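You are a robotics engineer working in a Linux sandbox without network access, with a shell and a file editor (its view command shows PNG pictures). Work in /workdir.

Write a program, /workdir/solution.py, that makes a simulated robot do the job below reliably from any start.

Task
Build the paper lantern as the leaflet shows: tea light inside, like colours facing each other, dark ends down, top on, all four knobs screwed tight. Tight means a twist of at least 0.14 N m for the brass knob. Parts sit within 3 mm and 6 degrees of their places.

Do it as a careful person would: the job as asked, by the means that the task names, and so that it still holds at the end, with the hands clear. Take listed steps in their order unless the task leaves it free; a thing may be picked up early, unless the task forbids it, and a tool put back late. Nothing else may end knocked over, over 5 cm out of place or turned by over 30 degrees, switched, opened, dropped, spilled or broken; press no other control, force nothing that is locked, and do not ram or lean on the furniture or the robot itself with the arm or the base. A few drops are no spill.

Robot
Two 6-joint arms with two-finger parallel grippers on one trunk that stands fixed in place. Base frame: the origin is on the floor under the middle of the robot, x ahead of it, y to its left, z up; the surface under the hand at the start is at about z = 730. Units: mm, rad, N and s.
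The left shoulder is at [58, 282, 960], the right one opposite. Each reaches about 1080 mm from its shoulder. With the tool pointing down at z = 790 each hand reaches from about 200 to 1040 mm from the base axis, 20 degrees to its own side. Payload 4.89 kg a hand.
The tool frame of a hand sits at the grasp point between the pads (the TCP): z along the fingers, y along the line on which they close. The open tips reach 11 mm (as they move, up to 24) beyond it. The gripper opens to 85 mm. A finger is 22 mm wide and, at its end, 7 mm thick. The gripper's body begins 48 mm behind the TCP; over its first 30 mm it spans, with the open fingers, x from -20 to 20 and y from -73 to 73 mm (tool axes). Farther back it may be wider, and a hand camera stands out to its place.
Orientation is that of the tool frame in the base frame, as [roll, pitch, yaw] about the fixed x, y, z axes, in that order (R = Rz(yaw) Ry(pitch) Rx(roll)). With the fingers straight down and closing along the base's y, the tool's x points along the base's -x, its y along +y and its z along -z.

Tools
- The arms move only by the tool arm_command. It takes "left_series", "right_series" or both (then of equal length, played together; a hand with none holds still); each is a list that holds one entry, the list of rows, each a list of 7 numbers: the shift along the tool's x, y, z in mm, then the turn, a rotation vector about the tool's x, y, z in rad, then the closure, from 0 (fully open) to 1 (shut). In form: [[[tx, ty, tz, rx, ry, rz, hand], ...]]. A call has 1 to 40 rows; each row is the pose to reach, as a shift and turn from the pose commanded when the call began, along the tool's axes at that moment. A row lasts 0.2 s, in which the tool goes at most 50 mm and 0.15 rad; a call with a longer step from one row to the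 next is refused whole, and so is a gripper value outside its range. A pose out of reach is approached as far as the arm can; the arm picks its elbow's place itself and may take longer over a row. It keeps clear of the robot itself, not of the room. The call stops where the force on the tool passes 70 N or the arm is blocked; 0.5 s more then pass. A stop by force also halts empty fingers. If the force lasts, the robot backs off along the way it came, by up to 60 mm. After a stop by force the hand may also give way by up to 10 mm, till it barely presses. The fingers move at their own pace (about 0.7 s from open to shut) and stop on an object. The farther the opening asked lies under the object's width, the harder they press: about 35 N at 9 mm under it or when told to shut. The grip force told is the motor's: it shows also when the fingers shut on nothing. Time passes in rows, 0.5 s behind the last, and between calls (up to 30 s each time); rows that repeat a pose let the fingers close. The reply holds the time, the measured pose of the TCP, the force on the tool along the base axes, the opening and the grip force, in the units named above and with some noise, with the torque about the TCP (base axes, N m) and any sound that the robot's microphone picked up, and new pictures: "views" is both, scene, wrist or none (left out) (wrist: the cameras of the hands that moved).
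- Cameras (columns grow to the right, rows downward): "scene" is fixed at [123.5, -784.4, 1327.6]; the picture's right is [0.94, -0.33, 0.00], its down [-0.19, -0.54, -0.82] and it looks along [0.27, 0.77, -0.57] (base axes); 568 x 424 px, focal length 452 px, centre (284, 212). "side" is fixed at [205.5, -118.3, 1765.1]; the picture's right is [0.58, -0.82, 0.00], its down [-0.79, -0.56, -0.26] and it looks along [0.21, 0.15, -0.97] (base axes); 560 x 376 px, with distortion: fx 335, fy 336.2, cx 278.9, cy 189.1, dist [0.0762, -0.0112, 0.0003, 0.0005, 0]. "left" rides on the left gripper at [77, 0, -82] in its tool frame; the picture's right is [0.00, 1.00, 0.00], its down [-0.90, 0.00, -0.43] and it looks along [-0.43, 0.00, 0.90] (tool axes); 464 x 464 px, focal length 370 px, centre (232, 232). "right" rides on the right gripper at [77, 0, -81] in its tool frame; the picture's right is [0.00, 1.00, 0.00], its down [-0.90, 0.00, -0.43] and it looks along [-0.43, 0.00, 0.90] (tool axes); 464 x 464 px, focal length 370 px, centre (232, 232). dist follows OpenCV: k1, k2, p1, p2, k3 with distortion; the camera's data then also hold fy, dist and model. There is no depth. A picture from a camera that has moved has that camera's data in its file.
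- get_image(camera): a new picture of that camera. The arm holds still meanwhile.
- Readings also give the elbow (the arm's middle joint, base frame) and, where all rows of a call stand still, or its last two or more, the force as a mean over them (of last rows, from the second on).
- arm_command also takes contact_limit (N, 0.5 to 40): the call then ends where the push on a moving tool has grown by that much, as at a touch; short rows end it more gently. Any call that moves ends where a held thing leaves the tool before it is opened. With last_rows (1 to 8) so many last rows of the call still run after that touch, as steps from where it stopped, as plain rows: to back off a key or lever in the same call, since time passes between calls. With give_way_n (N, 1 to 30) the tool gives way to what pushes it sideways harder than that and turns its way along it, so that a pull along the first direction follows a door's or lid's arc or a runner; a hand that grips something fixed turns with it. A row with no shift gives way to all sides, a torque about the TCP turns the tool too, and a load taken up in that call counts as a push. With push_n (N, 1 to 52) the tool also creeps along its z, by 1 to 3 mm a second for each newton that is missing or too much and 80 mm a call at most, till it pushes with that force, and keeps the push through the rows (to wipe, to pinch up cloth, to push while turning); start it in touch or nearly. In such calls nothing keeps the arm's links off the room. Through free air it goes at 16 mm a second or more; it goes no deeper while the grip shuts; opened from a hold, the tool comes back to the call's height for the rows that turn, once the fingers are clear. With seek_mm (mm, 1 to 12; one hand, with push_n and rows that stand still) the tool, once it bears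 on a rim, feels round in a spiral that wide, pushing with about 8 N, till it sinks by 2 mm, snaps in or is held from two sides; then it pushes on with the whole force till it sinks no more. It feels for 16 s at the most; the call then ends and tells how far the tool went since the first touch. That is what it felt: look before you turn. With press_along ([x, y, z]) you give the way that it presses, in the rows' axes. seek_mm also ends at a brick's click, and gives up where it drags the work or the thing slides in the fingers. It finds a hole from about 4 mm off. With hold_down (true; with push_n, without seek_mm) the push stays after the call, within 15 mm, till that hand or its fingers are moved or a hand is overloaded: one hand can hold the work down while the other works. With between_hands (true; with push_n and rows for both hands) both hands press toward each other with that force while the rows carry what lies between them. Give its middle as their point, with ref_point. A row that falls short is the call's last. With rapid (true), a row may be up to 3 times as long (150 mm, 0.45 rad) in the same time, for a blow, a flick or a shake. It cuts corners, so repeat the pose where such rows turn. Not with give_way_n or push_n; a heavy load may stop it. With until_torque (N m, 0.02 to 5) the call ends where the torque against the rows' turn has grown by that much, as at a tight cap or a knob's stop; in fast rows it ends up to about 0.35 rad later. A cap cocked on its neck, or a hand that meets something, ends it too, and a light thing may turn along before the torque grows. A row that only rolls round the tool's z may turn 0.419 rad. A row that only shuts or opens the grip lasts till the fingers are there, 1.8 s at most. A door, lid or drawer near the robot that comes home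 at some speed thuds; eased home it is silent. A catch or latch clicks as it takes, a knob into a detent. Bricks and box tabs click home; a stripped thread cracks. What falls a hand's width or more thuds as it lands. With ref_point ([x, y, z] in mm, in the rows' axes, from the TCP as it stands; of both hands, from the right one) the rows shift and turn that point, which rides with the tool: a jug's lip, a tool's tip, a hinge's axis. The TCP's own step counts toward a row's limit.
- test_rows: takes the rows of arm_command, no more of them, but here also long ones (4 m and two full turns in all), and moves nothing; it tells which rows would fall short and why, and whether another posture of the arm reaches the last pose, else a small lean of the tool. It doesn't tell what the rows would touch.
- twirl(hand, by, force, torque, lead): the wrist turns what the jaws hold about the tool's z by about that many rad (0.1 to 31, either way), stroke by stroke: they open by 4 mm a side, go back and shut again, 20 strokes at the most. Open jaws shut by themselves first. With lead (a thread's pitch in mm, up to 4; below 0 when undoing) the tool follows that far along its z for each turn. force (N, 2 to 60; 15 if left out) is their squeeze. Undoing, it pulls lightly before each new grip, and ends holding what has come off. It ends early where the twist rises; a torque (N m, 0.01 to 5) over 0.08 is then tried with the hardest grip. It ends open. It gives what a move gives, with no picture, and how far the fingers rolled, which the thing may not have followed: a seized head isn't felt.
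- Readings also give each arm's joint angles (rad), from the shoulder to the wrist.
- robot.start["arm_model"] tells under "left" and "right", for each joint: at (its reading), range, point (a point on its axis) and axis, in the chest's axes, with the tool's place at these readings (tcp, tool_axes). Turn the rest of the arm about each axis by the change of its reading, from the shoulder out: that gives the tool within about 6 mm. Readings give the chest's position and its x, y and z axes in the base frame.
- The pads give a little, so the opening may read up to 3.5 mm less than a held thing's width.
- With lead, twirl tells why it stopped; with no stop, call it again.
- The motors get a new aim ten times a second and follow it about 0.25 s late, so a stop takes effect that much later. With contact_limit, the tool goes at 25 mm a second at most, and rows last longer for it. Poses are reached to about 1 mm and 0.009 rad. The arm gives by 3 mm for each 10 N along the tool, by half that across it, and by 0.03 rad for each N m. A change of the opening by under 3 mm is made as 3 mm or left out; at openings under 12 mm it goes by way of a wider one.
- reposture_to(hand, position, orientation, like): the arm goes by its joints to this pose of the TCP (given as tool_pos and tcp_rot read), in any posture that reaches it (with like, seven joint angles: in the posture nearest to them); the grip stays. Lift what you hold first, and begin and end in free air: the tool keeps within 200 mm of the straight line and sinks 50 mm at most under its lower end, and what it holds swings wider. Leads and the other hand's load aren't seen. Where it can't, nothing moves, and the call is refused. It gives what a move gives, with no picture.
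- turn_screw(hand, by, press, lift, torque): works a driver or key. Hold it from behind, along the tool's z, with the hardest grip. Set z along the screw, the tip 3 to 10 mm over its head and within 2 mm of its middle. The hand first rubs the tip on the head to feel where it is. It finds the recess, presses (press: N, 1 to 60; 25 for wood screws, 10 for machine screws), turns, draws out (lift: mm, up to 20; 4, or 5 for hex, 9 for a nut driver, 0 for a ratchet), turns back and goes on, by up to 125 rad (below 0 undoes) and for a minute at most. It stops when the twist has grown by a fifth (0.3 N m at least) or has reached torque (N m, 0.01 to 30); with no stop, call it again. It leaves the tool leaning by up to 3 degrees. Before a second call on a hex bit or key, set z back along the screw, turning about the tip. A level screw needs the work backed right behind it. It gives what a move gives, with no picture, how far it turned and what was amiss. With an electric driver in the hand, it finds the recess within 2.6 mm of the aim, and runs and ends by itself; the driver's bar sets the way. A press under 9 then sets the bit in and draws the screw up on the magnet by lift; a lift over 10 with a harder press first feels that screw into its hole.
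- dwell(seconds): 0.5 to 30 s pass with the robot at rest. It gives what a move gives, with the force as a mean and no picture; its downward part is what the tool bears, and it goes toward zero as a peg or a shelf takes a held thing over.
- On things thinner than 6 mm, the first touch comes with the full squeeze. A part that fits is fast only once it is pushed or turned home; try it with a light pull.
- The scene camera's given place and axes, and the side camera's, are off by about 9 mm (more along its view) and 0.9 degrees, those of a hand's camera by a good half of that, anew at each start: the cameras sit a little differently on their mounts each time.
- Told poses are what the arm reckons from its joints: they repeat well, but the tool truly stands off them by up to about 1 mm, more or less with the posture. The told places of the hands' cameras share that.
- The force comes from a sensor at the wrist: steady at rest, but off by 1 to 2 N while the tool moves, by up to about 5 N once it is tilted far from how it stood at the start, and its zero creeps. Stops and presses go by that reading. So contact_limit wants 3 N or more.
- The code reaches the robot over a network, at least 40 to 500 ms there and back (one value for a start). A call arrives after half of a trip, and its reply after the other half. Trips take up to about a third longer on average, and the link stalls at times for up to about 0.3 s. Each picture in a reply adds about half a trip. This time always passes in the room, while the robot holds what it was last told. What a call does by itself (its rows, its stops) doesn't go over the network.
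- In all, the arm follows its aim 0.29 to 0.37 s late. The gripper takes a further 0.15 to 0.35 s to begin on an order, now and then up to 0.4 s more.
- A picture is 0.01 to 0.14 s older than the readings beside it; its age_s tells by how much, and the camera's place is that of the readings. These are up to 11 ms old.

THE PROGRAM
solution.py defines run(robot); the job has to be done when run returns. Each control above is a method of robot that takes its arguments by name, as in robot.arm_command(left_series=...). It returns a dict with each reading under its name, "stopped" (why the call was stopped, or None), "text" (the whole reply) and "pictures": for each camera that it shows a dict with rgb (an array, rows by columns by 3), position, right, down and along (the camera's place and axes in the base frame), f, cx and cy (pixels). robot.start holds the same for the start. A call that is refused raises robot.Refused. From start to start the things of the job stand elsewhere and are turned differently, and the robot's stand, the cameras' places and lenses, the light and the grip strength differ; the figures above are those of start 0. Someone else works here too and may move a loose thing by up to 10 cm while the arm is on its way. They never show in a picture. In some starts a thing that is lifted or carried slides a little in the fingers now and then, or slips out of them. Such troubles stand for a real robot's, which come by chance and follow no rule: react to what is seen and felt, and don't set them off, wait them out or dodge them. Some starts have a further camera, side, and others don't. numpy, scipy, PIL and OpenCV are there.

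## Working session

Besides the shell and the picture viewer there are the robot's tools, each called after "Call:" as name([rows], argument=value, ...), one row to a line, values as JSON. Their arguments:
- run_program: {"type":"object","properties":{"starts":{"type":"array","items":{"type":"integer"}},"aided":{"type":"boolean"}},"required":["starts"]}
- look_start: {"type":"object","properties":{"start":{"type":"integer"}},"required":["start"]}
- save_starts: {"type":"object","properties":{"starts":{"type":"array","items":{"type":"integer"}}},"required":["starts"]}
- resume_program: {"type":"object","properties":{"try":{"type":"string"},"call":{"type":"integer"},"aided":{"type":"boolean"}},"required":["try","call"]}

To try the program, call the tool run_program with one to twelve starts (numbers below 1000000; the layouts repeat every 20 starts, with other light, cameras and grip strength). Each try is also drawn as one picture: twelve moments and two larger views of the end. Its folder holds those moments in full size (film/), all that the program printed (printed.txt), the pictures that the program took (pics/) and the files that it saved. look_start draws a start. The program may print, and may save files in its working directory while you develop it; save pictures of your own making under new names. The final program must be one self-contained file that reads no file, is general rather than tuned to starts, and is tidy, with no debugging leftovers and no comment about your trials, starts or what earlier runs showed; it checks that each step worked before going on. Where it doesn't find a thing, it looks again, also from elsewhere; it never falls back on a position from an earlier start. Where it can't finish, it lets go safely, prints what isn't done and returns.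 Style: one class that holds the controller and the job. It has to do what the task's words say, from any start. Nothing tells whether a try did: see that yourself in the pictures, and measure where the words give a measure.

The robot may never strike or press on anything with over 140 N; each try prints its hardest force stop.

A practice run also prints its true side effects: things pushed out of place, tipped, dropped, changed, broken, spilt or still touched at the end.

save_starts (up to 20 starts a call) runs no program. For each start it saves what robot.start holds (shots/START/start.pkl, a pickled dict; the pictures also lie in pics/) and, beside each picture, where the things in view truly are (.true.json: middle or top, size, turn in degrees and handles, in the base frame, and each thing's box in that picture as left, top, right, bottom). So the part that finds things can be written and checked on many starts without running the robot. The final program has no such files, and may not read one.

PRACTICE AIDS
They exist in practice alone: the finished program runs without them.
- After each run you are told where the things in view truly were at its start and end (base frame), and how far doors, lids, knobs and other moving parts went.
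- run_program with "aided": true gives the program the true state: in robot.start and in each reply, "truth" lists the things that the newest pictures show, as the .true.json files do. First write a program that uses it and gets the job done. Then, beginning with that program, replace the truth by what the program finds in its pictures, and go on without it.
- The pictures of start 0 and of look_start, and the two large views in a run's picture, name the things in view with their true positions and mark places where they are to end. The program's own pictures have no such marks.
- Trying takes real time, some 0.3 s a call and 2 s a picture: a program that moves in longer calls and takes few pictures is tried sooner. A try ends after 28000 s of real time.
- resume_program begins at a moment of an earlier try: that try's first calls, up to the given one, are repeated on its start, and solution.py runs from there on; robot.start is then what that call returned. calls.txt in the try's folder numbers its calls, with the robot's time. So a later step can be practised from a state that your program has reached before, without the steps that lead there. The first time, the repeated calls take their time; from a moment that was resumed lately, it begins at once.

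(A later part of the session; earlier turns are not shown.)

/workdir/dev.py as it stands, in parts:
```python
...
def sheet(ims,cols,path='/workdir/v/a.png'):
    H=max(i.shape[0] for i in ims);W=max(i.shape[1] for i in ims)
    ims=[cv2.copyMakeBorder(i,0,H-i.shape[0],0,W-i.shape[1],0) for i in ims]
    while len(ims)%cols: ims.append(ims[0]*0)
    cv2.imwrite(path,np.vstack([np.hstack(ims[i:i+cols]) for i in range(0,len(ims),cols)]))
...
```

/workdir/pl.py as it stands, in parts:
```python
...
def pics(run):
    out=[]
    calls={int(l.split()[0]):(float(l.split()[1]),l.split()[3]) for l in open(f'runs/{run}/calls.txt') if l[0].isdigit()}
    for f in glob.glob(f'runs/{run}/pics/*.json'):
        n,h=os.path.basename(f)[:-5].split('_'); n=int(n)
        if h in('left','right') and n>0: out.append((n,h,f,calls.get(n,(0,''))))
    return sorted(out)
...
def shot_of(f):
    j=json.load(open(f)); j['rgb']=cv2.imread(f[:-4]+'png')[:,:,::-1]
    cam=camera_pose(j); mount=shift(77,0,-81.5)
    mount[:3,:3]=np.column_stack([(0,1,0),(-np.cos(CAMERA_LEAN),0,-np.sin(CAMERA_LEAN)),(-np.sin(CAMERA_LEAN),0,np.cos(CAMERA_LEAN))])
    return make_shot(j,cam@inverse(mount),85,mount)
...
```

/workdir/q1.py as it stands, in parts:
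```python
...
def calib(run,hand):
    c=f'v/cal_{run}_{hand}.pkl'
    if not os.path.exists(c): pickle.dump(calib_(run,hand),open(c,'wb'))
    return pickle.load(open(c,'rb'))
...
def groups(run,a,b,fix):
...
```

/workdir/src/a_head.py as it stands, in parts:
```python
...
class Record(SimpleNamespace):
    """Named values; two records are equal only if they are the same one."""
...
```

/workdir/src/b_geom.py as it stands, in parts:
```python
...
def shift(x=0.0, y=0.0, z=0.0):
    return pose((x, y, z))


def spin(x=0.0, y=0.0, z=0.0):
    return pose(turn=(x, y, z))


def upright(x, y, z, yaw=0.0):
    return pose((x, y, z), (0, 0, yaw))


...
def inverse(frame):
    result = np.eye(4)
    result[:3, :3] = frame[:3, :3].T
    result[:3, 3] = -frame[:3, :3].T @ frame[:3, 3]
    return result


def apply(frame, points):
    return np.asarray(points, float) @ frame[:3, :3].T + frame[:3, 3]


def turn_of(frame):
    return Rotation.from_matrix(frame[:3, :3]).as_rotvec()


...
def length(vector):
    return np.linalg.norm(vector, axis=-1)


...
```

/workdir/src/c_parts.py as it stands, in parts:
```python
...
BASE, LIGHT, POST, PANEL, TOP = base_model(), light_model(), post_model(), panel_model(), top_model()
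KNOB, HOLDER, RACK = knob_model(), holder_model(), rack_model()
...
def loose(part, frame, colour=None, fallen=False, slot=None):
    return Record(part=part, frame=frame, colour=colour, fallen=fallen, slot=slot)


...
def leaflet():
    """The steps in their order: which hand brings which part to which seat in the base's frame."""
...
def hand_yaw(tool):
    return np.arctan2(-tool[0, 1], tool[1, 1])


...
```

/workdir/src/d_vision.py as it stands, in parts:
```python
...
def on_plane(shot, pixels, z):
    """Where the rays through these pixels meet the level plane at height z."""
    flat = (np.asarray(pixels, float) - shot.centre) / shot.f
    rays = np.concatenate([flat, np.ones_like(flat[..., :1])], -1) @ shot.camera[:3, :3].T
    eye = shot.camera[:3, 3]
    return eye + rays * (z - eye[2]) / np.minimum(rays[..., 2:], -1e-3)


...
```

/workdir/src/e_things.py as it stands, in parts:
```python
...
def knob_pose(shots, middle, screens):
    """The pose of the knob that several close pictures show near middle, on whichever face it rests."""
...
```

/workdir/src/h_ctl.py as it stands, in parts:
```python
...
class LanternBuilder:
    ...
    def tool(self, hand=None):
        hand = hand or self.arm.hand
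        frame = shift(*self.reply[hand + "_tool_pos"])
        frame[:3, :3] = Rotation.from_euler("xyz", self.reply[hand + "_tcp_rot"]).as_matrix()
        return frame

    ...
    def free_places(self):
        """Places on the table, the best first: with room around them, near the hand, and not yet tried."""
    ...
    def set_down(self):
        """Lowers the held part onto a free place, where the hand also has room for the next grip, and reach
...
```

Call:
run_program(starts=[131,135,148,120,121,122,123,124,126,127,129,130])

```text
start 131: the program ran to its end; ended at 2045 s after 633 calls; force stops 0; side effects: none; picture: runs/050_start131/film.png
truly, at the start (base frame, mm): lantern base middle [366.0, 78.0, 802.0], turned -93.0 degrees; battery tea light middle [387.0, -180.0, 756.0], turned -90.0 degrees; grooved post middle [452.0, -105.0, 793.0], turned -90.0 degrees; grooved post middle [452.0, -155.0, 793.0], turned -90.0 degrees; grooved post middle [452.0, -205.0, 793.0], turned -90.0 degrees; grooved post middle [452.0, -255.0, 793.0], turned -90.0 degrees; orange paper panel middle [322.0, 274.0, 790.0], turned -88.0 degrees; pink paper panel middle [367.0, 276.0, 790.0], turned -88.0 degrees; orange paper panel middle [412.0, 278.0, 790.0], turned -88.0 degrees; pink paper panel middle [457.0, 280.0, 790.0], turned -88.0 degrees; lantern top middle [544.0, 105.0, 753.0], turned -84.0 degrees; brass knob middle [325.0, -105.0, 749.0], turned -90.0 degrees; brass knob middle [539.0, -254.0, 741.0], turned -56.0 degrees; brass knob middle [532.0, -182.0, 741.0], turned 153.0 degrees; brass knob middle [265.0, -236.0, 741.0], turned 34.0 degrees; orange t-shirt middle [601.0, 653.0, 766.0], its own corners (two of the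 hem, then the upper outer ends) [[605.0, 574.0, 735.0], [597.0, 646.0, 735.0], [699.0, 702.0, 735.0], [524.0, 598.0, 735.0]], the middle of its top edge [624.0, 737.0, 739.0], 21% lying open
truly, at the end (base frame, mm): lantern base middle [366.0, 80.0, 802.0], turned -92.0 degrees; battery tea light middle [365.0, 80.0, 765.0], turned -93.0 degrees; grooved post middle [418.0, 127.0, 802.0], turned -1.0 degrees; grooved post middle [414.0, 28.0, 802.0], turned 178.0 degrees; grooved post middle [318.0, 132.0, 802.0], turned 177.0 degrees; grooved post middle [313.0, 32.0, 802.0], turned -92.0 degrees; orange paper panel middle [417.0, 77.0, 804.0], turned -92.0 degrees; pink paper panel middle [369.0, 129.0, 804.0], turned -3.0 degrees; orange paper panel middle [316.0, 82.0, 804.0], turned -93.0 degrees; pink paper panel middle [364.0, 30.0, 804.0], turned -3.0 degrees; lantern top middle [366.0, 80.0, 880.0], turned 87.0 degrees; brass knob middle [418.0, 127.0, 876.0], turned -123.0 degrees; brass knob middle [314.0, 32.0, 876.0], turned -90.0 degrees; brass knob middle [413.0, 27.0, 876.0], turned 118.0 degrees; brass knob middle [318.0, 132.0, 876.0], turned -3.0 degrees; panel holder middle [390.0, 277.0, 748.0], turned -88.0 degrees
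the top isn't down on its seat; trying again
the knob is no longer where it was; trying again
The lantern is built.

start 135: the program ran to its end; ended at 1595 s after 574 calls; force stops 0; side effects: none; picture: runs/050_start135/film.png
truly, at the start (base frame, mm): lantern base middle [414.0, 61.0, 802.0], turned -96.0 degrees; battery tea light middle [437.0, -180.0, 756.0], turned -90.0 degrees; grooved post middle [502.0, -105.0, 793.0], turned -90.0 degrees; grooved post middle [502.0, -155.0, 793.0], turned -90.0 degrees; grooved post middle [502.0, -205.0, 793.0], turned -90.0 degrees; grooved post middle [502.0, -255.0, 793.0], turned -90.0 degrees; orange paper panel middle [375.0, 308.0, 790.0], turned -85.0 degrees; pink paper panel middle [420.0, 312.0, 790.0], turned -85.0 degrees; orange paper panel middle [464.0, 316.0, 790.0], turned -85.0 degrees; pink paper panel middle [509.0, 320.0, 790.0], turned -85.0 degrees; lantern top middle [590.0, 124.0, 753.0], turned -80.0 degrees; brass knob middle [375.0, -105.0, 749.0], turned -90.0 degrees; brass knob middle [281.0, -166.0, 741.0], turned 122.0 degrees; brass knob middle [379.0, -279.0, 749.0], turned -146.0 degrees; brass knob middle [278.0, -313.0, 741.0], turned 125.0 degrees; panel holder middle [442.0, 314.0, 748.0], turned -85.0 degrees
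truly, at the end (base frame, mm): lantern base middle [414.0, 60.0, 802.0], turned -96.0 degrees; battery tea light middle [413.0, 61.0, 765.0], turned -96.0 degrees; grooved post middle [469.0, 104.0, 802.0], turned 174.0 degrees; grooved post middle [458.0, 5.0, 802.0], turned 174.0 degrees; grooved post middle [369.0, 116.0, 802.0], turned 171.0 degrees; grooved post middle [358.0, 16.0, 802.0], turned -96.0 degrees; orange paper panel middle [464.0, 55.0, 804.0], turned -96.0 degrees; pink paper panel middle [420.0, 109.0, 804.0], turned -7.0 degrees; orange paper panel middle [363.0, 67.0, 804.0], turned -96.0 degrees; pink paper panel middle [408.0, 10.0, 804.0], turned -6.0 degrees; lantern top middle [414.0, 60.0, 880.0], turned -96.0 degrees; brass knob middle [469.0, 105.0, 876.0], turned -124.0 degrees; brass knob middle [458.0, 5.0, 876.0], turned 86.0 degrees; brass knob middle [369.0, 116.0, 876.0], turned -103.0 degrees; brass knob middle [358.0, 16.0, 876.0], turned 91.0 degrees; panel holder middle [443.0, 314.0, 748.0], turned -84.0 degrees
The lantern is built.

start 148: the program ran to its end; ended at 1762 s after 590 calls; force stops 0; side effects: none; picture: runs/050_start148/film.png
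truly, at the start (base frame, mm): lantern base middle [433.0, 32.0, 802.0], turned -99.0 degrees; battery tea light middle [437.0, -230.0, 756.0], turned -90.0 degrees; grooved post middle [502.0, -155.0, 793.0], turned -90.0 degrees; grooved post middle [502.0, -205.0, 793.0], turned -90.0 degrees; grooved post middle [502.0, -255.0, 793.0], turned -90.0 degrees; grooved post middle [502.0, -305.0, 793.0], turned -90.0 degrees; orange paper panel middle [366.0, 256.0, 790.0], turned -99.0 degrees; pink paper panel middle [410.0, 249.0, 790.0], turned -99.0 degrees; orange paper panel middle [455.0, 242.0, 790.0], turned -99.0 degrees; pink paper panel middle [499.0, 235.0, 790.0], turned -99.0 degrees; lantern top middle [600.0, 50.0, 753.0], turned -90.0 degrees; brass knob middle [375.0, -155.0, 749.0], turned -90.0 degrees; brass knob middle [582.0, -260.0, 741.0], turned -118.0 degrees; brass knob middle [298.0, -242.0, 741.0], turned -119.0 degrees; brass knob middle [280.0, -344.0, 741.0], turned 98.0 degrees; lantern leaflet middle [815.0, 11.0, 863.0], turned -98.0 degrees
truly, at the end (base frame, mm): lantern base middle [433.0, 32.0, 802.0], turned -99.0 degrees; battery tea light middle [433.0, 32.0, 765.0], turned -103.0 degrees; grooved post middle [491.0, 73.0, 802.0], turned 171.0 degrees; grooved post middle [475.0, -25.0, 802.0], turned 172.0 degrees; grooved post middle [392.0, 89.0, 802.0], turned 171.0 degrees; grooved post middle [376.0, -10.0, 802.0], turned -99.0 degrees; orange paper panel middle [384.0, 39.0, 804.0], turned 81.0 degrees; pink paper panel middle [426.0, -18.0, 804.0], turned 171.0 degrees; orange paper panel middle [482.0, 24.0, 804.0], turned 81.0 degrees; pink paper panel middle [442.0, 81.0, 804.0], turned 170.0 degrees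; lantern top middle [434.0, 31.0, 880.0], turned 81.0 degrees; brass knob middle [490.0, 73.0, 876.0], turned -129.0 degrees; brass knob middle [391.0, 89.0, 876.0], turned -161.0 degrees; brass knob middle [475.0, -26.0, 876.0], turned -159.0 degrees; brass knob middle [376.0, -10.0, 876.0], turned 10.0 degrees; orange t-shirt middle [651.0, 603.0, 766.0], its own corners (two of the hem, then the upper outer ends) [[655.0, 524.0, 735.0], [647.0, 596.0, 735.0], [749.0, 652.0, 735.0], [574.0, 548.0, 735.0]], the middle of its top edge [674.0, 687.0, 739.0], 21% lying open
the tea light is no longer where it was; trying again
The lantern is built.

start 120: the program ran to its end; ended at 1960 s after 725 calls; force stops 0; side effects: none; picture: runs/050_start120/film.png
truly, at the start (base frame, mm): lantern base middle [368.0, -22.0, 802.0], turned -113.0 degrees; battery tea light middle [396.0, -275.0, 756.0], turned -93.0 degrees; grooved post middle [465.0, -203.0, 793.0], turned -93.0 degrees; grooved post middle [462.0, -253.0, 793.0], turned -93.0 degrees; grooved post middle [460.0, -303.0, 793.0], turned -93.0 degrees; grooved post middle [457.0, -353.0, 793.0], turned -93.0 degrees; orange paper panel middle [316.0, 176.0, 790.0], turned -87.0 degrees; pink paper panel middle [361.0, 178.0, 790.0], turned -87.0 degrees; orange paper panel middle [406.0, 180.0, 790.0], turned -87.0 degrees; pink paper panel middle [451.0, 182.0, 790.0], turned -87.0 degrees; lantern top middle [546.0, 3.0, 753.0], turned -92.0 degrees; brass knob middle [338.0, -197.0, 749.0], turned -93.0 degrees; brass knob middle [545.0, -250.0, 741.0], turned 116.0 degrees; brass knob middle [239.0, -392.0, 741.0], turned -152.0 degrees; brass knob middle [225.0, -326.0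, 741.0], turned 133.0 degrees; panel holder middle [384.0, 179.0, 748.0], turned -87.0 degrees
truly, at the end (base frame, mm): lantern base middle [368.0, -22.0, 802.0], turned -113.0 degrees; battery tea light middle [368.0, -22.0, 765.0], turned -116.0 degrees; grooved post middle [434.0, 5.0, 802.0], turned 158.0 degrees; grooved post middle [394.0, -87.0, 802.0], turned 155.0 degrees; grooved post middle [342.0, 43.0, 802.0], turned 157.0 degrees; grooved post middle [302.0, -49.0, 802.0], turned -113.0 degrees; orange paper panel middle [415.0, -41.0, 804.0], turned 67.0 degrees; pink paper panel middle [389.0, 24.0, 804.0], turned -23.0 degrees; orange paper panel middle [323.0, -2.0, 804.0], turned 67.0 degrees; pink paper panel middle [349.0, -68.0, 804.0], turned -23.0 degrees; lantern top middle [368.0, -22.0, 880.0], turned -113.0 degrees; brass knob middle [433.0, 5.0, 876.0], turned -156.0 degrees; brass knob middle [394.0, -87.0, 876.0], turned 62.0 degrees; brass knob middle [302.0, -48.0, 876.0], turned 147.0 degrees; brass knob middle [341.0, 44.0, 876.0], turned -41.0 degrees; orange t-shirt middle [600.0, 553.0, 766.0], its own corners (two of the hem, then the upper outer ends) [[605.0, 474.0, 735.0], [597.0, 546.0, 735.0], [699.0, 603.0, 735.0], [524.0, 498.0, 735.0]], the middle of its top edge [623.0, 637.0, 739.0], 21% lying open
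The lantern is built.

start 121: the program ran to its end; ended at 1634 s after 482 calls; force stops 0; side effects: none; picture: runs/050_start121/film.png
truly, at the start (base frame, mm): lantern base middle [435.0, -3.0, 802.0], turned -92.0 degrees; battery tea light middle [431.0, -233.0, 756.0], turned -89.0 degrees; grooved post middle [495.0, -157.0, 793.0], turned -89.0 degrees; grooved post middle [496.0, -207.0, 793.0], turned -89.0 degrees; grooved post middle [496.0, -257.0, 793.0], turned -89.0 degrees; grooved post middle [497.0, -307.0, 793.0], turned -89.0 degrees; orange paper panel middle [379.0, 227.0, 790.0], turned -91.0 degrees; pink paper panel middle [424.0, 226.0, 790.0], turned -91.0 degrees; orange paper panel middle [469.0, 225.0, 790.0], turned -91.0 degrees; pink paper panel middle [514.0, 224.0, 790.0], turned -91.0 degrees; lantern top middle [602.0, 61.0, 753.0], turned -90.0 degrees; brass knob middle [368.0, -159.0, 749.0], turned -89.0 degrees; brass knob middle [389.0, -396.0, 741.0], turned -53.0 degrees; brass knob middle [298.0, -231.0, 741.0], turned 128.0 degrees; brass knob middle [491.0, -396.0, 741.0], turned 92.0 degrees; post holder middle [434.0, -233.0, 749.0], turned -89.0 degrees
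truly, at the end (base frame, mm): lantern base middle [434.0, -3.0, 802.0], turned -93.0 degrees; battery tea light middle [433.0, -3.0, 765.0], turned -92.0 degrees; grooved post middle [487.0, 44.0, 802.0], turned -4.0 degrees; grooved post middle [481.0, -55.0, 802.0], turned -3.0 degrees; grooved post middle [387.0, 50.0, 802.0], turned -3.0 degrees; grooved post middle [381.0, -50.0, 802.0], turned -95.0 degrees; orange paper panel middle [384.0, 0.0, 804.0], turned 86.0 degrees; pink paper panel middle [438.0, 47.0, 804.0], turned 176.0 degrees; orange paper panel middle [484.0, -5.0, 804.0], turned 86.0 degrees; pink paper panel middle [431.0, -53.0, 804.0], turned 177.0 degrees; lantern top middle [434.0, -2.0, 880.0], turned -94.0 degrees; brass knob middle [486.0, 44.0, 876.0], turned -117.0 degrees; brass knob middle [387.0, 50.0, 876.0], turned -88.0 degrees; brass knob middle [480.0, -56.0, 876.0], turned 85.0 degrees; brass knob middle [381.0, -50.0, 876.0], turned 50.0 degrees; orange t-shirt middle [651.0, 603.0, 766.0], its own corners (two of the hem, then the upper outer ends) [[655.0, 524.0, 735.0], [647.0, 596.0, 735.0], [749.0, 652.0, 735.0], [574.0, 548.0, 735.0]], the middle of its top edge [674.0, 687.0, 739.0], 21% lying open
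The lantern is built.

start 122: the program ran to its end; ended at 1920 s after 489 calls; force stops 0; side effects: none; picture: runs/050_start122/film.png
truly, at the start (base frame, mm): lantern base middle [428.0, -4.0, 802.0], turned -105.0 degrees; battery tea light middle [437.0, -230.0, 756.0], turned -90.0 degrees; grooved post middle [502.0, -155.0, 793.0], turned -90.0 degrees; grooved post middle [502.0, -205.0, 793.0], turned -90.0 degrees; grooved post middle [502.0, -255.0, 793.0], turned -90.0 degrees; grooved post middle [502.0, -305.0, 793.0], turned -90.0 degrees; orange paper panel middle [376.0, 270.0, 790.0], turned -98.0 degrees; pink paper panel middle [420.0, 264.0, 790.0], turned -98.0 degrees; orange paper panel middle [465.0, 257.0, 790.0], turned -98.0 degrees; pink paper panel middle [509.0, 251.0, 790.0], turned -98.0 degrees; lantern top middle [617.0, 79.0, 753.0], turned -96.0 degrees; brass knob middle [375.0, -155.0, 749.0], turned -90.0 degrees; brass knob middle [304.0, -273.0, 741.0], turned 97.0 degrees; brass knob middle [576.0, -240.0, 741.0], turned 60.0 degrees; brass knob middle [357.0, -383.0, 741.0], turned -13.0 degrees; panel holder middle [442.0, 261.0, 748.0], turned -98.0 degrees
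truly, at the end (base frame, mm): lantern base middle [427.0, -3.0, 802.0], turned -105.0 degrees; battery tea light middle [426.0, -3.0, 765.0], turned -105.0 degrees; grooved post middle [488.0, 33.0, 802.0], turned -15.0 degrees; grooved post middle [463.0, -63.0, 802.0], turned 165.0 degrees; grooved post middle [391.0, 58.0, 802.0], turned -14.0 degrees; grooved post middle [366.0, -39.0, 802.0], turned -106.0 degrees; orange paper panel middle [380.0, 10.0, 804.0], turned 75.0 degrees; pink paper panel middle [415.0, -51.0, 804.0], turned 166.0 degrees; orange paper panel middle [475.0, -15.0, 804.0], turned 76.0 degrees; pink paper panel middle [440.0, 46.0, 804.0], turned 166.0 degrees; lantern top middle [426.0, -3.0, 880.0], turned 75.0 degrees; brass knob middle [488.0, 33.0, 876.0], turned -134.0 degrees; brass knob middle [391.0, 58.0, 876.0], turned 44.0 degrees; brass knob middle [462.0, -64.0, 876.0], turned 19.0 degrees; brass knob middle [366.0, -39.0, 876.0], turned -59.0 degrees; panel holder middle [442.0, 261.0, 748.0], turned -98.0 degrees
The lantern is built.

start 123: the program ran to its end; ended at 1531 s after 488 calls; force stops 0; side effects: none; picture: runs/050_start123/film.png
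truly, at the start (base frame, mm): lantern base middle [469.0, -65.0, 802.0], turned -101.0 degrees; battery tea light middle [487.0, -330.0, 756.0], turned -90.0 degrees; grooved post middle [552.0, -255.0, 793.0], turned -90.0 degrees; grooved post middle [552.0, -305.0, 793.0], turned -90.0 degrees; grooved post middle [552.0, -355.0, 793.0], turned -90.0 degrees; grooved post middle [552.0, -405.0, 793.0], turned -90.0 degrees; orange paper panel middle [420.0, 165.0, 790.0], turned -106.0 degrees; pink paper panel middle [463.0, 152.0, 790.0], turned -106.0 degrees; orange paper panel middle [507.0, 140.0, 790.0], turned -106.0 degrees; pink paper panel middle [550.0, 128.0, 790.0], turned -106.0 degrees; lantern top middle [665.0, -29.0, 753.0], turned -88.0 degrees; brass knob middle [425.0, -255.0, 749.0], turned -90.0 degrees; brass knob middle [638.0, -359.0, 741.0], turned 2.0 degrees; brass knob middle [352.0, -454.0, 741.0], turned -54.0 degrees; brass knob middle [419.0, -513.0, 741.0], turned 166.0 degrees; panel holder middle [485.0, 146.0, 748.0], turned -106.0 degrees
truly, at the end (base frame, mm): lantern base middle [469.0, -64.0, 802.0], turned -101.0 degrees; battery tea light middle [469.0, -64.0, 765.0], turned -101.0 degrees; grooved post middle [528.0, -24.0, 802.0], turned -11.0 degrees; grooved post middle [509.0, -123.0, 802.0], turned -11.0 degrees; grooved post middle [430.0, -5.0, 802.0], turned -11.0 degrees; grooved post middle [410.0, -104.0, 802.0], turned -102.0 degrees; orange paper panel middle [420.0, -55.0, 804.0], turned 79.0 degrees; pink paper panel middle [460.0, -113.0, 804.0], turned 169.0 degrees; orange paper panel middle [519.0, -74.0, 804.0], turned 79.0 degrees; pink paper panel middle [479.0, -15.0, 804.0], turned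 169.0 degrees; lantern top middle [469.0, -64.0, 880.0], turned -101.0 degrees; brass knob middle [527.0, -25.0, 876.0], turned -141.0 degrees; brass knob middle [508.0, -123.0, 876.0], turned -39.0 degrees; brass knob middle [429.0, -5.0, 876.0], turned -92.0 degrees; brass knob middle [410.0, -104.0, 876.0], turned 123.0 degrees; post holder middle [490.0, -330.0, 749.0], turned -90.0 degrees
The lantern is built.

start 124: the program ran to its end; ended at 1219 s after 556 calls; force stops 0; side effects: none; picture: runs/050_start124/film.png
truly, at the start (base frame, mm): lantern base middle [463.0, 75.0, 802.0], turned -75.0 degrees; battery tea light middle [487.0, -175.0, 756.0], turned -96.0 degrees; grooved post middle [559.0, -108.0, 793.0], turned -96.0 degrees; grooved post middle [554.0, -158.0, 793.0], turned -96.0 degrees; grooved post middle [549.0, -207.0, 793.0], turned -96.0 degrees; grooved post middle [543.0, -257.0, 793.0], turned -96.0 degrees; orange paper panel middle [427.0, 310.0, 790.0], turned -87.0 degrees; pink paper panel middle [472.0, 312.0, 790.0], turned -87.0 degrees; orange paper panel middle [517.0, 314.0, 790.0], turned -87.0 degrees; pink paper panel middle [562.0, 315.0, 790.0], turned -87.0 degrees; lantern top middle [646.0, 103.0, 753.0], turned -83.0 degrees; brass knob middle [433.0, -94.0, 749.0], turned -96.0 degrees; brass knob middle [642.0, -298.0, 741.0], turned 81.0 degrees; brass knob middle [649.0, -176.0, 741.0], turned 7.0 degrees; brass knob middle [636.0, -208.0, 740.0], turned 104.0 degrees; post holder middle [490.0, -176.0, 749.0], turned -96.0 degrees
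truly, at the end (base frame, mm): lantern base middle [463.0, 75.0, 802.0], turned -75.0 degrees; battery tea light middle [463.0, 74.0, 765.0], turned -81.0 degrees; grooved post middle [499.0, 135.0, 802.0], turned -166.0 degrees; grooved post middle [524.0, 39.0, 802.0], turned -165.0 degrees; grooved post middle [402.0, 110.0, 802.0], turned -164.0 degrees; grooved post middle [427.0, 14.0, 802.0], turned -75.0 degrees; orange paper panel middle [511.0, 86.0, 804.0], turned -75.0 degrees; pink paper panel middle [451.0, 123.0, 804.0], turned 15.0 degrees; orange paper panel middle [415.0, 62.0, 804.0], turned -75.0 degrees; pink paper panel middle [477.0, 27.0, 804.0], turned 14.0 degrees; lantern top middle [463.0, 75.0, 880.0], turned -76.0 degrees; brass knob middle [499.0, 136.0, 876.0], turned -118.0 degrees; brass knob middle [642.0, -298.0, 741.0], turned 81.0 degrees; brass knob middle [524.0, 39.0, 876.0], turned -56.0 degrees; brass knob middle [613.0, 135.0, 741.0], turned -172.0 degrees; panel holder middle [495.0, 313.0, 748.0], turned -88.0 degrees
the top is no longer where it was; trying again
the camera doesn't reach the place; trying again
the arm was stopped on its way; trying again
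the arm was stopped on its way; trying again
the arm was stopped on its way; trying again
the arm was stopped on its way; trying again
the arm was stopped on its way; trying again
the arm was stopped on its way; trying again
the arm was stopped on its way; trying again
the arm was stopped on its way; trying again
the arm was stopped on its way; trying again
the arm was stopped on its way; trying again
the arm was stopped on its way; giving up
Not done: knob, knob

start 126: the program ran to its end; ended at 1688 s after 594 calls; force stops 0; side effects: none; picture: runs/050_start126/film.png
truly, at the start (base frame, mm): lantern base middle [383.0, -64.0, 802.0], turned -96.0 degrees; battery tea light middle [387.0, -330.0, 756.0], turned -90.0 degrees; grooved post middle [452.0, -255.0, 793.0], turned -90.0 degrees; grooved post middle [452.0, -305.0, 793.0], turned -90.0 degrees; grooved post middle [452.0, -355.0, 793.0], turned -90.0 degrees; grooved post middle [452.0, -405.0, 793.0], turned -90.0 degrees; orange paper panel middle [335.0, 167.0, 790.0], turned -114.0 degrees; pink paper panel middle [376.0, 149.0, 790.0], turned -114.0 degrees; orange paper panel middle [417.0, 131.0, 790.0], turned -114.0 degrees; pink paper panel middle [459.0, 112.0, 790.0], turned -114.0 degrees; lantern top middle [562.0, -44.0, 753.0], turned -91.0 degrees; brass knob middle [325.0, -255.0, 749.0], turned -90.0 degrees; brass knob middle [594.0, -307.0, 741.0], turned 156.0 degrees; brass knob middle [424.0, -487.0, 741.0], turned -42.0 degrees; brass knob middle [250.0, -387.0, 741.0], turned -27.0 degrees; post holder middle [390.0, -330.0, 749.0], turned -90.0 degrees
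truly, at the end (base frame, mm): lantern base middle [382.0, -65.0, 802.0], turned -96.0 degrees; battery tea light middle [382.0, -65.0, 765.0], turned -96.0 degrees; grooved post middle [437.0, -20.0, 802.0], turned -6.0 degrees; grooved post middle [427.0, -120.0, 802.0], turned -6.0 degrees; grooved post middle [338.0, -10.0, 802.0], turned 173.0 degrees; grooved post middle [327.0, -109.0, 802.0], turned -96.0 degrees; orange paper panel middle [332.0, -59.0, 804.0], turned 84.0 degrees; pink paper panel middle [377.0, -115.0, 804.0], turned 174.0 degrees; orange paper panel middle [433.0, -71.0, 804.0], turned 84.0 degrees; pink paper panel middle [388.0, -16.0, 804.0], turned 174.0 degrees; lantern top middle [383.0, -65.0, 880.0], turned 84.0 degrees; brass knob middle [437.0, -20.0, 876.0], turned -123.0 degrees; brass knob middle [427.0, -120.0, 876.0], turned 118.0 degrees; brass knob middle [327.0, -109.0, 876.0], turned -83.0 degrees; brass knob middle [338.0, -10.0, 876.0], turned 101.0 degrees; orange t-shirt middle [600.0, 503.0, 766.0], its own corners (two of the hem, then the upper outer ends) [[605.0, 424.0, 735.0], [597.0, 496.0, 735.0], [699.0, 553.0, 735.0], [524.0, 448.0, 735.0]], the middle of its top edge [623.0, 587.0, 739.0], 21% lying open
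The lantern is built.

start 127: the program ran to its end; ended at 1726 s after 488 calls; force stops 0; side effects: none; picture: runs/050_start127/film.png
truly, at the start (base frame, mm): lantern base middle [519.0, 1.0, 802.0], turned -60.0 degrees; battery tea light middle [537.0, -230.0, 756.0], turned -90.0 degrees; grooved post middle [602.0, -155.0, 793.0], turned -90.0 degrees; grooved post middle [602.0, -205.0, 793.0], turned -90.0 degrees; grooved post middle [602.0, -255.0, 793.0], turned -90.0 degrees; grooved post middle [602.0, -305.0, 793.0], turned -90.0 degrees; orange paper panel middle [467.0, 216.0, 790.0], turned -72.0 degrees; pink paper panel middle [510.0, 230.0, 790.0], turned -72.0 degrees; orange paper panel middle [553.0, 244.0, 790.0], turned -72.0 degrees; pink paper panel middle [596.0, 258.0, 790.0], turned -72.0 degrees; lantern top middle [700.0, 50.0, 753.0], turned -90.0 degrees; brass knob middle [475.0, -155.0, 749.0], turned -90.0 degrees; brass knob middle [445.0, -381.0, 741.0], turned -163.0 degrees; brass knob middle [389.0, -253.0, 741.0], turned 96.0 degrees; brass knob middle [770.0, -211.0, 741.0], turned 29.0 degrees; panel holder middle [531.0, 237.0, 748.0], turned -72.0 degrees
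truly, at the end (base frame, mm): lantern base middle [519.0, 2.0, 802.0], turned -60.0 degrees; battery tea light middle [519.0, 3.0, 765.0], turned -151.0 degrees; grooved post middle [538.0, 70.0, 802.0], turned -59.0 degrees; grooved post middle [587.0, -17.0, 802.0], turned -60.0 degrees; grooved post middle [451.0, 20.0, 802.0], turned 119.0 degrees; grooved post middle [501.0, -67.0, 802.0], turned -150.0 degrees; orange paper panel middle [563.0, 27.0, 804.0], turned -60.0 degrees; pink paper panel middle [494.0, 44.0, 804.0], turned 30.0 degrees; orange paper panel middle [476.0, -23.0, 804.0], turned -60.0 degrees; pink paper panel middle [545.0, -41.0, 804.0], turned 30.0 degrees; lantern top middle [519.0, 2.0, 880.0], turned 120.0 degrees; brass knob middle [537.0, 70.0, 876.0], turned 160.0 degrees; brass knob middle [500.0, -67.0, 876.0], turned 108.0 degrees; brass knob middle [587.0, -17.0, 876.0], turned 7.0 degrees; brass knob middle [451.0, 20.0, 876.0], turned -62.0 degrees; panel holder middle [531.0, 237.0, 748.0], turned -72.0 degrees
The lantern is built.

start 129: the program ran to its end; ended at 1500 s after 481 calls; force stops 0; side effects: none; picture: runs/050_start129/film.png
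truly, at the start (base frame, mm): lantern base middle [422.0, 15.0, 802.0], turned -101.0 degrees; battery tea light middle [437.0, -230.0, 756.0], turned -90.0 degrees; grooved post middle [502.0, -155.0, 793.0], turned -90.0 degrees; grooved post middle [502.0, -205.0, 793.0], turned -90.0 degrees; grooved post middle [502.0, -255.0, 793.0], turned -90.0 degrees; grooved post middle [502.0, -305.0, 793.0], turned -90.0 degrees; orange paper panel middle [373.0, 228.0, 790.0], turned -81.0 degrees; pink paper panel middle [418.0, 235.0, 790.0], turned -81.0 degrees; orange paper panel middle [462.0, 242.0, 790.0], turned -81.0 degrees; pink paper panel middle [507.0, 249.0, 790.0], turned -81.0 degrees; lantern top middle [589.0, 68.0, 753.0], turned -90.0 degrees; brass knob middle [375.0, -155.0, 749.0], turned -90.0 degrees; brass knob middle [586.0, -224.0, 741.0], turned -22.0 degrees; brass knob middle [534.0, -314.0, 749.0], turned -90.0 degrees; brass knob middle [287.0, -215.0, 741.0], turned -20.0 degrees; panel holder middle [440.0, 238.0, 748.0], turned -81.0 degrees
truly, at the end (base frame, mm): lantern base middle [421.0, 15.0, 802.0], turned -102.0 degrees; battery tea light middle [421.0, 15.0, 765.0], turned -102.0 degrees; grooved post middle [480.0, 54.0, 802.0], turned -11.0 degrees; grooved post middle [460.0, -44.0, 802.0], turned -11.0 degrees; grooved post middle [383.0, 74.0, 802.0], turned -12.0 degrees; grooved post middle [363.0, -24.0, 802.0], turned -103.0 degrees; orange paper panel middle [471.0, 5.0, 804.0], turned -102.0 degrees; pink paper panel middle [431.0, 64.0, 804.0], turned -12.0 degrees; orange paper panel middle [373.0, 25.0, 804.0], turned -102.0 degrees; pink paper panel middle [412.0, -34.0, 804.0], turned -12.0 degrees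; lantern top middle [422.0, 15.0, 880.0], turned 78.0 degrees; brass knob middle [480.0, 54.0, 876.0], turned -133.0 degrees; brass knob middle [383.0, 74.0, 876.0], turned -67.0 degrees; brass knob middle [362.0, -24.0, 876.0], turned -129.0 degrees; brass knob middle [460.0, -44.0, 876.0], turned -63.0 degrees; orange t-shirt middle [651.0, 603.0, 766.0], its own corners (two of the hem, then the upper outer ends) [[655.0, 524.0, 735.0], [647.0, 596.0, 735.0], [749.0, 652.0, 735.0], [574.0, 548.0, 735.0]], the middle of its top edge [674.0, 687.0, 739.0], 21% lying open
The lantern is built.

start 130: the program ran to its end; ended at 1557 s after 484 calls; force stops 0; side effects: none; picture: runs/050_start130/film.png
truly, at the start (base frame, mm): lantern base middle [482.0, -7.0, 802.0], turned -91.0 degrees; battery tea light middle [487.0, -280.0, 756.0], turned -90.0 degrees; grooved post middle [552.0, -205.0, 793.0], turned -90.0 degrees; grooved post middle [552.0, -255.0, 793.0], turned -90.0 degrees; grooved post middle [552.0, -305.0, 793.0], turned -90.0 degrees; grooved post middle [552.0, -355.0, 793.0], turned -90.0 degrees; orange paper panel middle [419.0, 205.0, 790.0], turned -106.0 degrees; pink paper panel middle [462.0, 192.0, 790.0], turned -106.0 degrees; orange paper panel middle [506.0, 180.0, 790.0], turned -106.0 degrees; pink paper panel middle [549.0, 167.0, 790.0], turned -106.0 degrees; lantern top middle [642.0, 10.0, 753.0], turned -92.0 degrees; brass knob middle [425.0, -205.0, 749.0], turned -90.0 degrees; brass knob middle [403.0, -432.0, 741.0], turned -106.0 degrees; brass knob middle [348.0, -295.0, 741.0], turned -121.0 degrees; brass knob middle [703.0, -252.0, 741.0], turned -177.0 degrees; post holder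 middle [490.0, -280.0, 749.0], turned -90.0 degrees
truly, at the end (base frame, mm): lantern base middle [481.0, -8.0, 802.0], turned -92.0 degrees; battery tea light middle [481.0, -8.0, 765.0], turned -102.0 degrees; grooved post middle [533.0, 40.0, 802.0], turned -1.0 degrees; grooved post middle [529.0, -59.0, 802.0], turned -2.0 degrees; grooved post middle [433.0, 44.0, 802.0], turned -5.0 degrees; grooved post middle [429.0, -56.0, 802.0], turned -92.0 degrees; orange paper panel middle [430.0, -6.0, 804.0], turned 88.0 degrees; pink paper panel middle [479.0, -58.0, 804.0], turned 178.0 degrees; orange paper panel middle [531.0, -10.0, 804.0], turned 87.0 degrees; pink paper panel middle [484.0, 42.0, 804.0], turned 178.0 degrees; lantern top middle [481.0, -8.0, 880.0], turned 88.0 degrees; brass knob middle [533.0, 40.0, 876.0], turned -116.0 degrees; brass knob middle [429.0, -56.0, 876.0], turned -142.0 degrees; brass knob middle [529.0, -60.0, 876.0], turned -154.0 degrees; brass knob middle [433.0, 44.0, 876.0], turned 153.0 degrees; post holder middle [490.0, -280.0, 749.0], turned -90.0 degrees
The lantern is built.
```

```bash
cd /workdir && cat > cl.py <<'EOF'
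from pl import *
run,a,b=sys.argv[1],int(sys.argv[2]),int(sys.argv[3])
L=[l.split() for l in open(f'runs/{run}/calls.txt') if l[0].isdigit()]
gets=[l for l in L if l[3]=='get_image']
prev=0
def brief(ls,t0):
    out=[]
    for l in ls:
        k=l[3][0]; d=float(l[1])-t0; t0=float(l[1])
        if k=='t' and l[3][1]=='e':
            if out and out[-1][0]=='t': out[-1]='t'+str(int(out[-1][1:])+1)
            else: out.append('t1')
        elif k!='g': out.append(f'{"W" if k=="t" else ""}{d:.1f}')
    return ' '.join(out)
for p,g in zip(pics(run),gets):
    n=int(g[0]); txt=brief(L[prev:n],float(L[prev-1][1]) if prev else 0); prev=n
    if a<=p[0]<=b:
        s=shot_of(p[2]); d=length(on_plane(s,s.centre,741)-s.camera[:3,3])
        print(f'[{txt}] {p[0]}{p[1][0]} c{n} t{float(g[1]):.0f}',s.tool[:3,3].round(),s.tool[:3,2].round(2),f'y{hand_yaw(s.tool):.2f} d{d:.0f}')
if b>=p[0]: print('['+brief(L[prev:],float(L[prev-1][1]))+']')
EOF
python cl.py 050_start124 440 900
```

```text
[1.3 2.9 1.0 1.8 2.4 3.3] 445r c393 t928 [548.  46. 936.] [-0.  0. -1.] y0.25 d306
[1.7 1.9 7.0 W29.6 W64.4 W76.5 W12.3 1.8 2.2 t1 2.0] 460r c405 t1128 [533.  43. 944.] [-0. -0. -1.] y0.26 d314
[t1 3.6] 463r c408 t1132 [530.  32. 943.] [-0.01  0.   -1.  ] y-1.04 d314
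[t1 3.6] 466r c411 t1136 [ 671. -208.  947.] [-0.43  0.   -0.9 ] y-0.00 d313
[t1 2.9] 469r c414 t1140 [ 650. -208.  793.] [-0.  0. -1.] y-0.00 d148
[t1 4.8] 472r c417 t1145 [ 631. -196.  793.] [-0.  0. -1.] y2.10 d148
[t3 6.0] 477r c422 t1152 [ 634. -205.  795.] [ 0.23 -0.19 -0.95] y-0.70 d148
[t1 3.6] 480r c425 t1157 [ 596. -218.  791.] [ 0.63  0.17 -0.76] y0.27 d151
[1.1 3.0 1.0 1.9 2.4 t1 6.4 5.9 1.8 2.2 t107 2.0 4.4 0.9 1.0 1.1 0.9 1.0 1.0 1.0 1.1 1.0 1.0 1.0 1.0]
```

View /workdir/runs/050_start124/film.png

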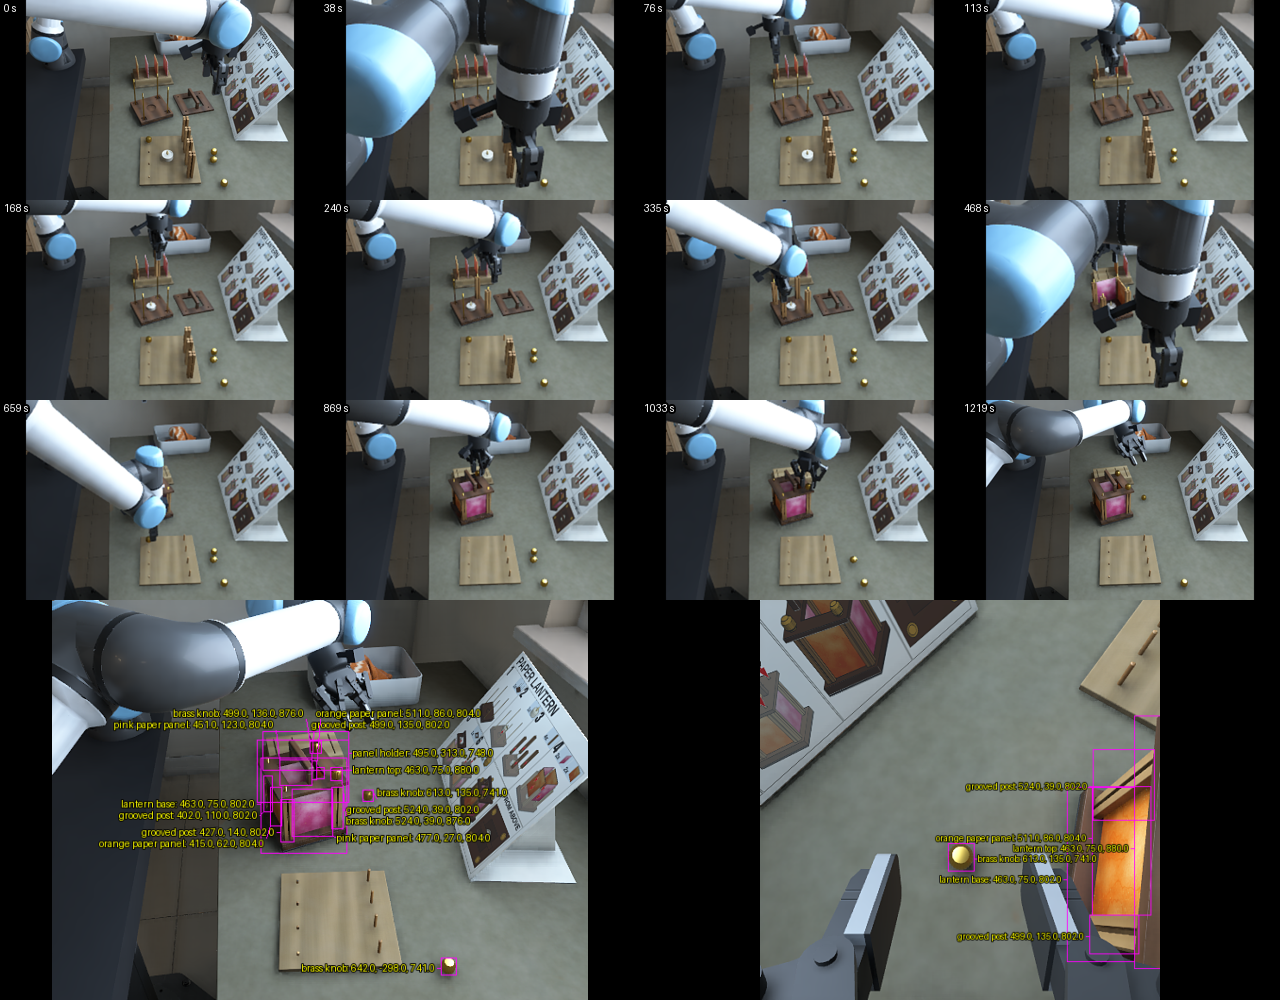

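```bash
cd /workdir && ls runs/050_start124/film | tail -8; ls runs/050_start124/pics | tail -4; python - <<'EOF'
from q1 import *
run='050_start124'
fix,base,sup=calib(run,'right'); T=base[2,3]
exec("".join(open(f).read() for f in sorted(glob.glob("/workdir/src/[h-z]_*.py"))), G)
B=G['LanternBuilder']; b=B.__new__(B)
g=groups(run,469,480,fix)[0]
f=knob_pose(g[:3],on_plane(g[0],g[0].centre,T+10.5),()); tool=g[3].tool@shift(z=45)
b.arm=Record(hand='right',table=T,aim=tool@shift(z=-36)); b.lantern=base; b.built=[(BASE,shift())]+[(s.part,s.seat) for s in leaflet()[:12]]
b.things=[loose(HOLDER,upright(490,-176,T,np.radians(-96))),loose(RACK,upright(495,313,T,np.radians(-88))),loose(KNOB,upright(642,-298,T))]
b.front,b.back=335,736; b.tried_grasps=[tool]
h=inverse(tool)@f; x,_,z=apply(h,(0,0,11)); b.held=Record(part=KNOB,frame=shift(x,0,z)@spin(y=np.arctan2(h[0,2],h[2,2]))@shift(z=-11))
b.can_reach=lambda *a: True
b.travel=lambda t: print('set down',t[:3,3].round(),t[:3,2].round(2),hand_yaw(t),turn_of(t).round(4).tolist()); b.feel=lambda *a:0
print(b.free_places()[:12].round()); b.set_down()
EOF
```

```text
04_168s.png
05_240s.png
06_335s.png
07_468s.png
08_659s.png
09_869s.png
10_1033s.png
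11_1219s.png
477_right.json
477_right.png
480_right.json
480_right.png
[[ 643.   15.  728.]
 [ 643.  -15.  728.]
 [ 643.   45.  728.]
 [ 643.   75.  728.]
 [ 643.  105.  728.]
 [ 673. -225.  728.]
 [ 613.  135.  728.]
 [ 673. -195.  728.]
 [ 643.  135.  728.]
 [ 673. -165.  728.]
 [ 613.  -15.  728.]
 [ 613.  105.  728.]]
set down [604. -30. 776.] [ 0.36  0.62 -0.7 ] -2.0943951023931957 [-2.2396, -1.2931, -0.9407]
```

```bash
cd /workdir && python cl.py 050_start131 318 400; OMP_NUM_THREADS=1 python q5.py 050_start131; python cl.py 050_start131 500 640 | cut -c1-150 | head -40
```

```text
[1.6 3.3 1.3 2.2 2.7 4.7] 322l c276 t643 [362.   2. 991.] [-0.01  0.   -1.  ] y-0.04 d367
[2.3 2.2 6.7 3.9 4.4 5.9 2.0 2.5 t1 2.3] 334l c287 t676 [364.  29. 932.] [ 0.  0. -1.] y-0.06 d302
[t1 4.0] 337l c290 t681 [363.  31. 933.] [ 0.    0.01 -1.  ] y1.25 d303
[t1 3.9] 340l c293 t686 [577. 107. 949.] [-0.43  0.   -0.9 ] y0.00 d314
[t1 5.5] 344l c296 t694 [544. 107. 820.] [-0. -0. -1.] y-1.47 d178
[1.8 3.3 1.4 2.3 2.8 3.5] 351l c303 t710 [364.  49. 941.] [-0.  0. -1.] y-1.61 d311
[2.1 7.2 2.2 1.9 2.1 2.5 t1 2.2] 361l c312 t732 [365.  68. 961.] [-0. -0. -1.] y-1.62 d334
[t1 3.9] 364l c315 t737 [375.  76. 961.] [-0.  0. -1.] y-0.33 d334
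[t1 3.9] 367l c318 t742 [365.  69. 961.] [-0.  0. -1.] y-1.63 d334
[t1 4.0] 370l c321 t747 [375.  76. 961.] [-0.  0. -1.] y-0.33 d334
[t1 2.8] 373l c324 t752 [ 279.   79. 1011.] [-0. -0. -1.] y-0.00 d390
[t1 5.1] 376l c327 t758 [ 410.  153. 1011.] [-0.    0.01 -1.  ] y-2.10 d389
[t7 4.3] 386l c336 t766 [243. 181. 974.] [ 0.22 -0.19 -0.96] y-0.70 d391
[t1 3.9] 389l c339 t771 [243. -24. 975.] [ 0.22  0.19 -0.96] y0.70 d393
[t1 4.3] 392l c342 t793 [363.  79. 948.] [ 0.03 -0.   -1.  ] y1.52 d320
[2.1 3.3 1.3 2.1 2.7 6.7] 400l c349 t811 [364.  49. 942.] [-0.01  0.   -1.  ] y-1.62 d313
131 tea 0.94/0.5[0.95/0.8] | pos 0.96/-0.1[0.96/0.0] | pos 0.98/-0.1[0.98/0.0] | pos 0.98/0.2[0.98/0.3] | pos 0.97/0.2[0.98/0.1] | pan 0.56/0.5[1.00/0.6] | pan 1.00/-0.3[1.00/-0.3] | pan 1.00/-0.4[1.00/-0.3] | pan 1.00/0.1[1.00/0.1] | top 0.44/1.5[0.46/2.6]!361 | top 0.44/1.6[0.47/2.7]!364 | top 0.48/1.2[0.48/1.2]!367 | top 0.77/0.4[0.78/0.4] | kno 0.76/-0.0[0.78/0.2] | kno 0.81/0.1[0.82/0.0] | kno 0.80/0.2[0.80/0.2] | kno 0.83/0.1[0.83/0.1]
[t1 3.9] 502r c444 t1344 [417.  37. 943.] [-0.  0. -1.] y1.25 d315
[t1 3.9] 505r c447 t1349 [ 299. -236.  946.] [-0.43 -0.   -0.9 ] y0.01 d312
[t1 3.2] 508r c450 t1354 [ 277. -238.  793.] [-0. -0. -1.] y0.00 d148
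[t2 5.1] 512r c454 t1361 [ 259. -227.  793.] [-0.  0. -1.] y2.10 d148
[t9 4.5] 523r c465 t1370 [ 301. -207.  768.] [-0.55 -0.46 -0.7 ] y0.70 d149
[t5 3.7] 530r c472 t1378 [ 281. -236.  799.] [-0.26  0.   -0.97] y0.00 d160
[1.8 3.2 1.4 2.2 2.7 t1 2.6 6.0 2.6 2.4 t1 3.5] 544r c485 t1408 [ 162. -191. 1009.] [-0.01  0.01 -1.  ] y-0.00 d387
[t1 5.1] 547r c488 t1415 [ 292. -116. 1010.] [-0.  0. -1.] y-2.10 d388
[t8 4.3] 557r c498 t1423 [125. -88. 973.] [ 0.22 -0.19 -0.96] y-0.70 d389
[t1 6.1] 560r c501 t1431 [ 368. -395. 1057.] [-0.16  0.25 -0.95] y2.10 d505
[t1 6.2] 563r c504 t1446 [ 260. -190.  793.] [-0. -0. -1.] y0.00 d148
[t1 5.1] 566r c507 t1452 [ 242. -202.  794.] [-0. -0. -1.] y-2.10 d148
[t7 4.2] 575r c516 t1461 [ 244. -188.  794.] [ 0.22 -0.19 -0.96] y-0.70 d147
[t1 2.7] 579r c519 t1466 [ 250. -170.  804.] [-0.03 -0.31 -0.95] y-0.90 d162
[2.3 1.9 t1 4.3] 584r c524 t1475 [ 161. -190. 1010.] [-0.  0. -1.] y0.00 d388
[t1 5.2] 587r c527 t1482 [ 291. -116. 1010.] [-0. -0. -1.] y-2.10 d388
[t8 4.3] 597r c537 t1490 [125. -88. 972.] [ 0.22 -0.19 -0.96] y-0.70 d389
[t1 6.5] 600r c540 t1498 [ 367. -395. 1056.] [-0.15  0.26 -0.95] y2.10 d505
[t1 6.1] 603r c543 t1516 [ 280. -123.  793.] [-0.  0. -1.] y0.00 d148
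[t1 5.1] 606r c546 t1522 [ 262. -134.  792.] [-0.  0. -1.] y-2.10 d147
[t7 4.7] 615r c555 t1531 [ 266. -120.  794.] [ 0.22 -0.19 -0.96] y-0.70 d146
[t1 3.5] 618r c558 t1537 [ 268. -122.  802.] [-0. -0. -1.] y-0.00 d158
[1.7 3.3 1.3 2.3 2.7 3.7] 626r c565 t1553 [346. 129. 937.] [ 0.  0. -1.] y-0.06 d307
[2.3 2.5 7.1 W29.8 W63.8 W70.6 W12.3 2.1 2.5 t1 2.7] 640r c577 t1749 [330. 131. 943.] [-0.  0. -1.] y-0.05 d314
```

```bash
cd /workdir && cat > sh.py <<'EOF'
from pl import *
P={p[0]:p for p in pics(sys.argv[1])}
ims=[]
for n in map(int,sys.argv[2:]):
    im=cv2.imread(P[n][2][:-4]+'png'); cv2.putText(im,str(n),(2,14),0,0.5,(0,255,255)); ims.append(im)
sheet(ims,3)
EOF
python sh.py 050_start131 344 351 361 364 392 400
```

```text
(no output)
```

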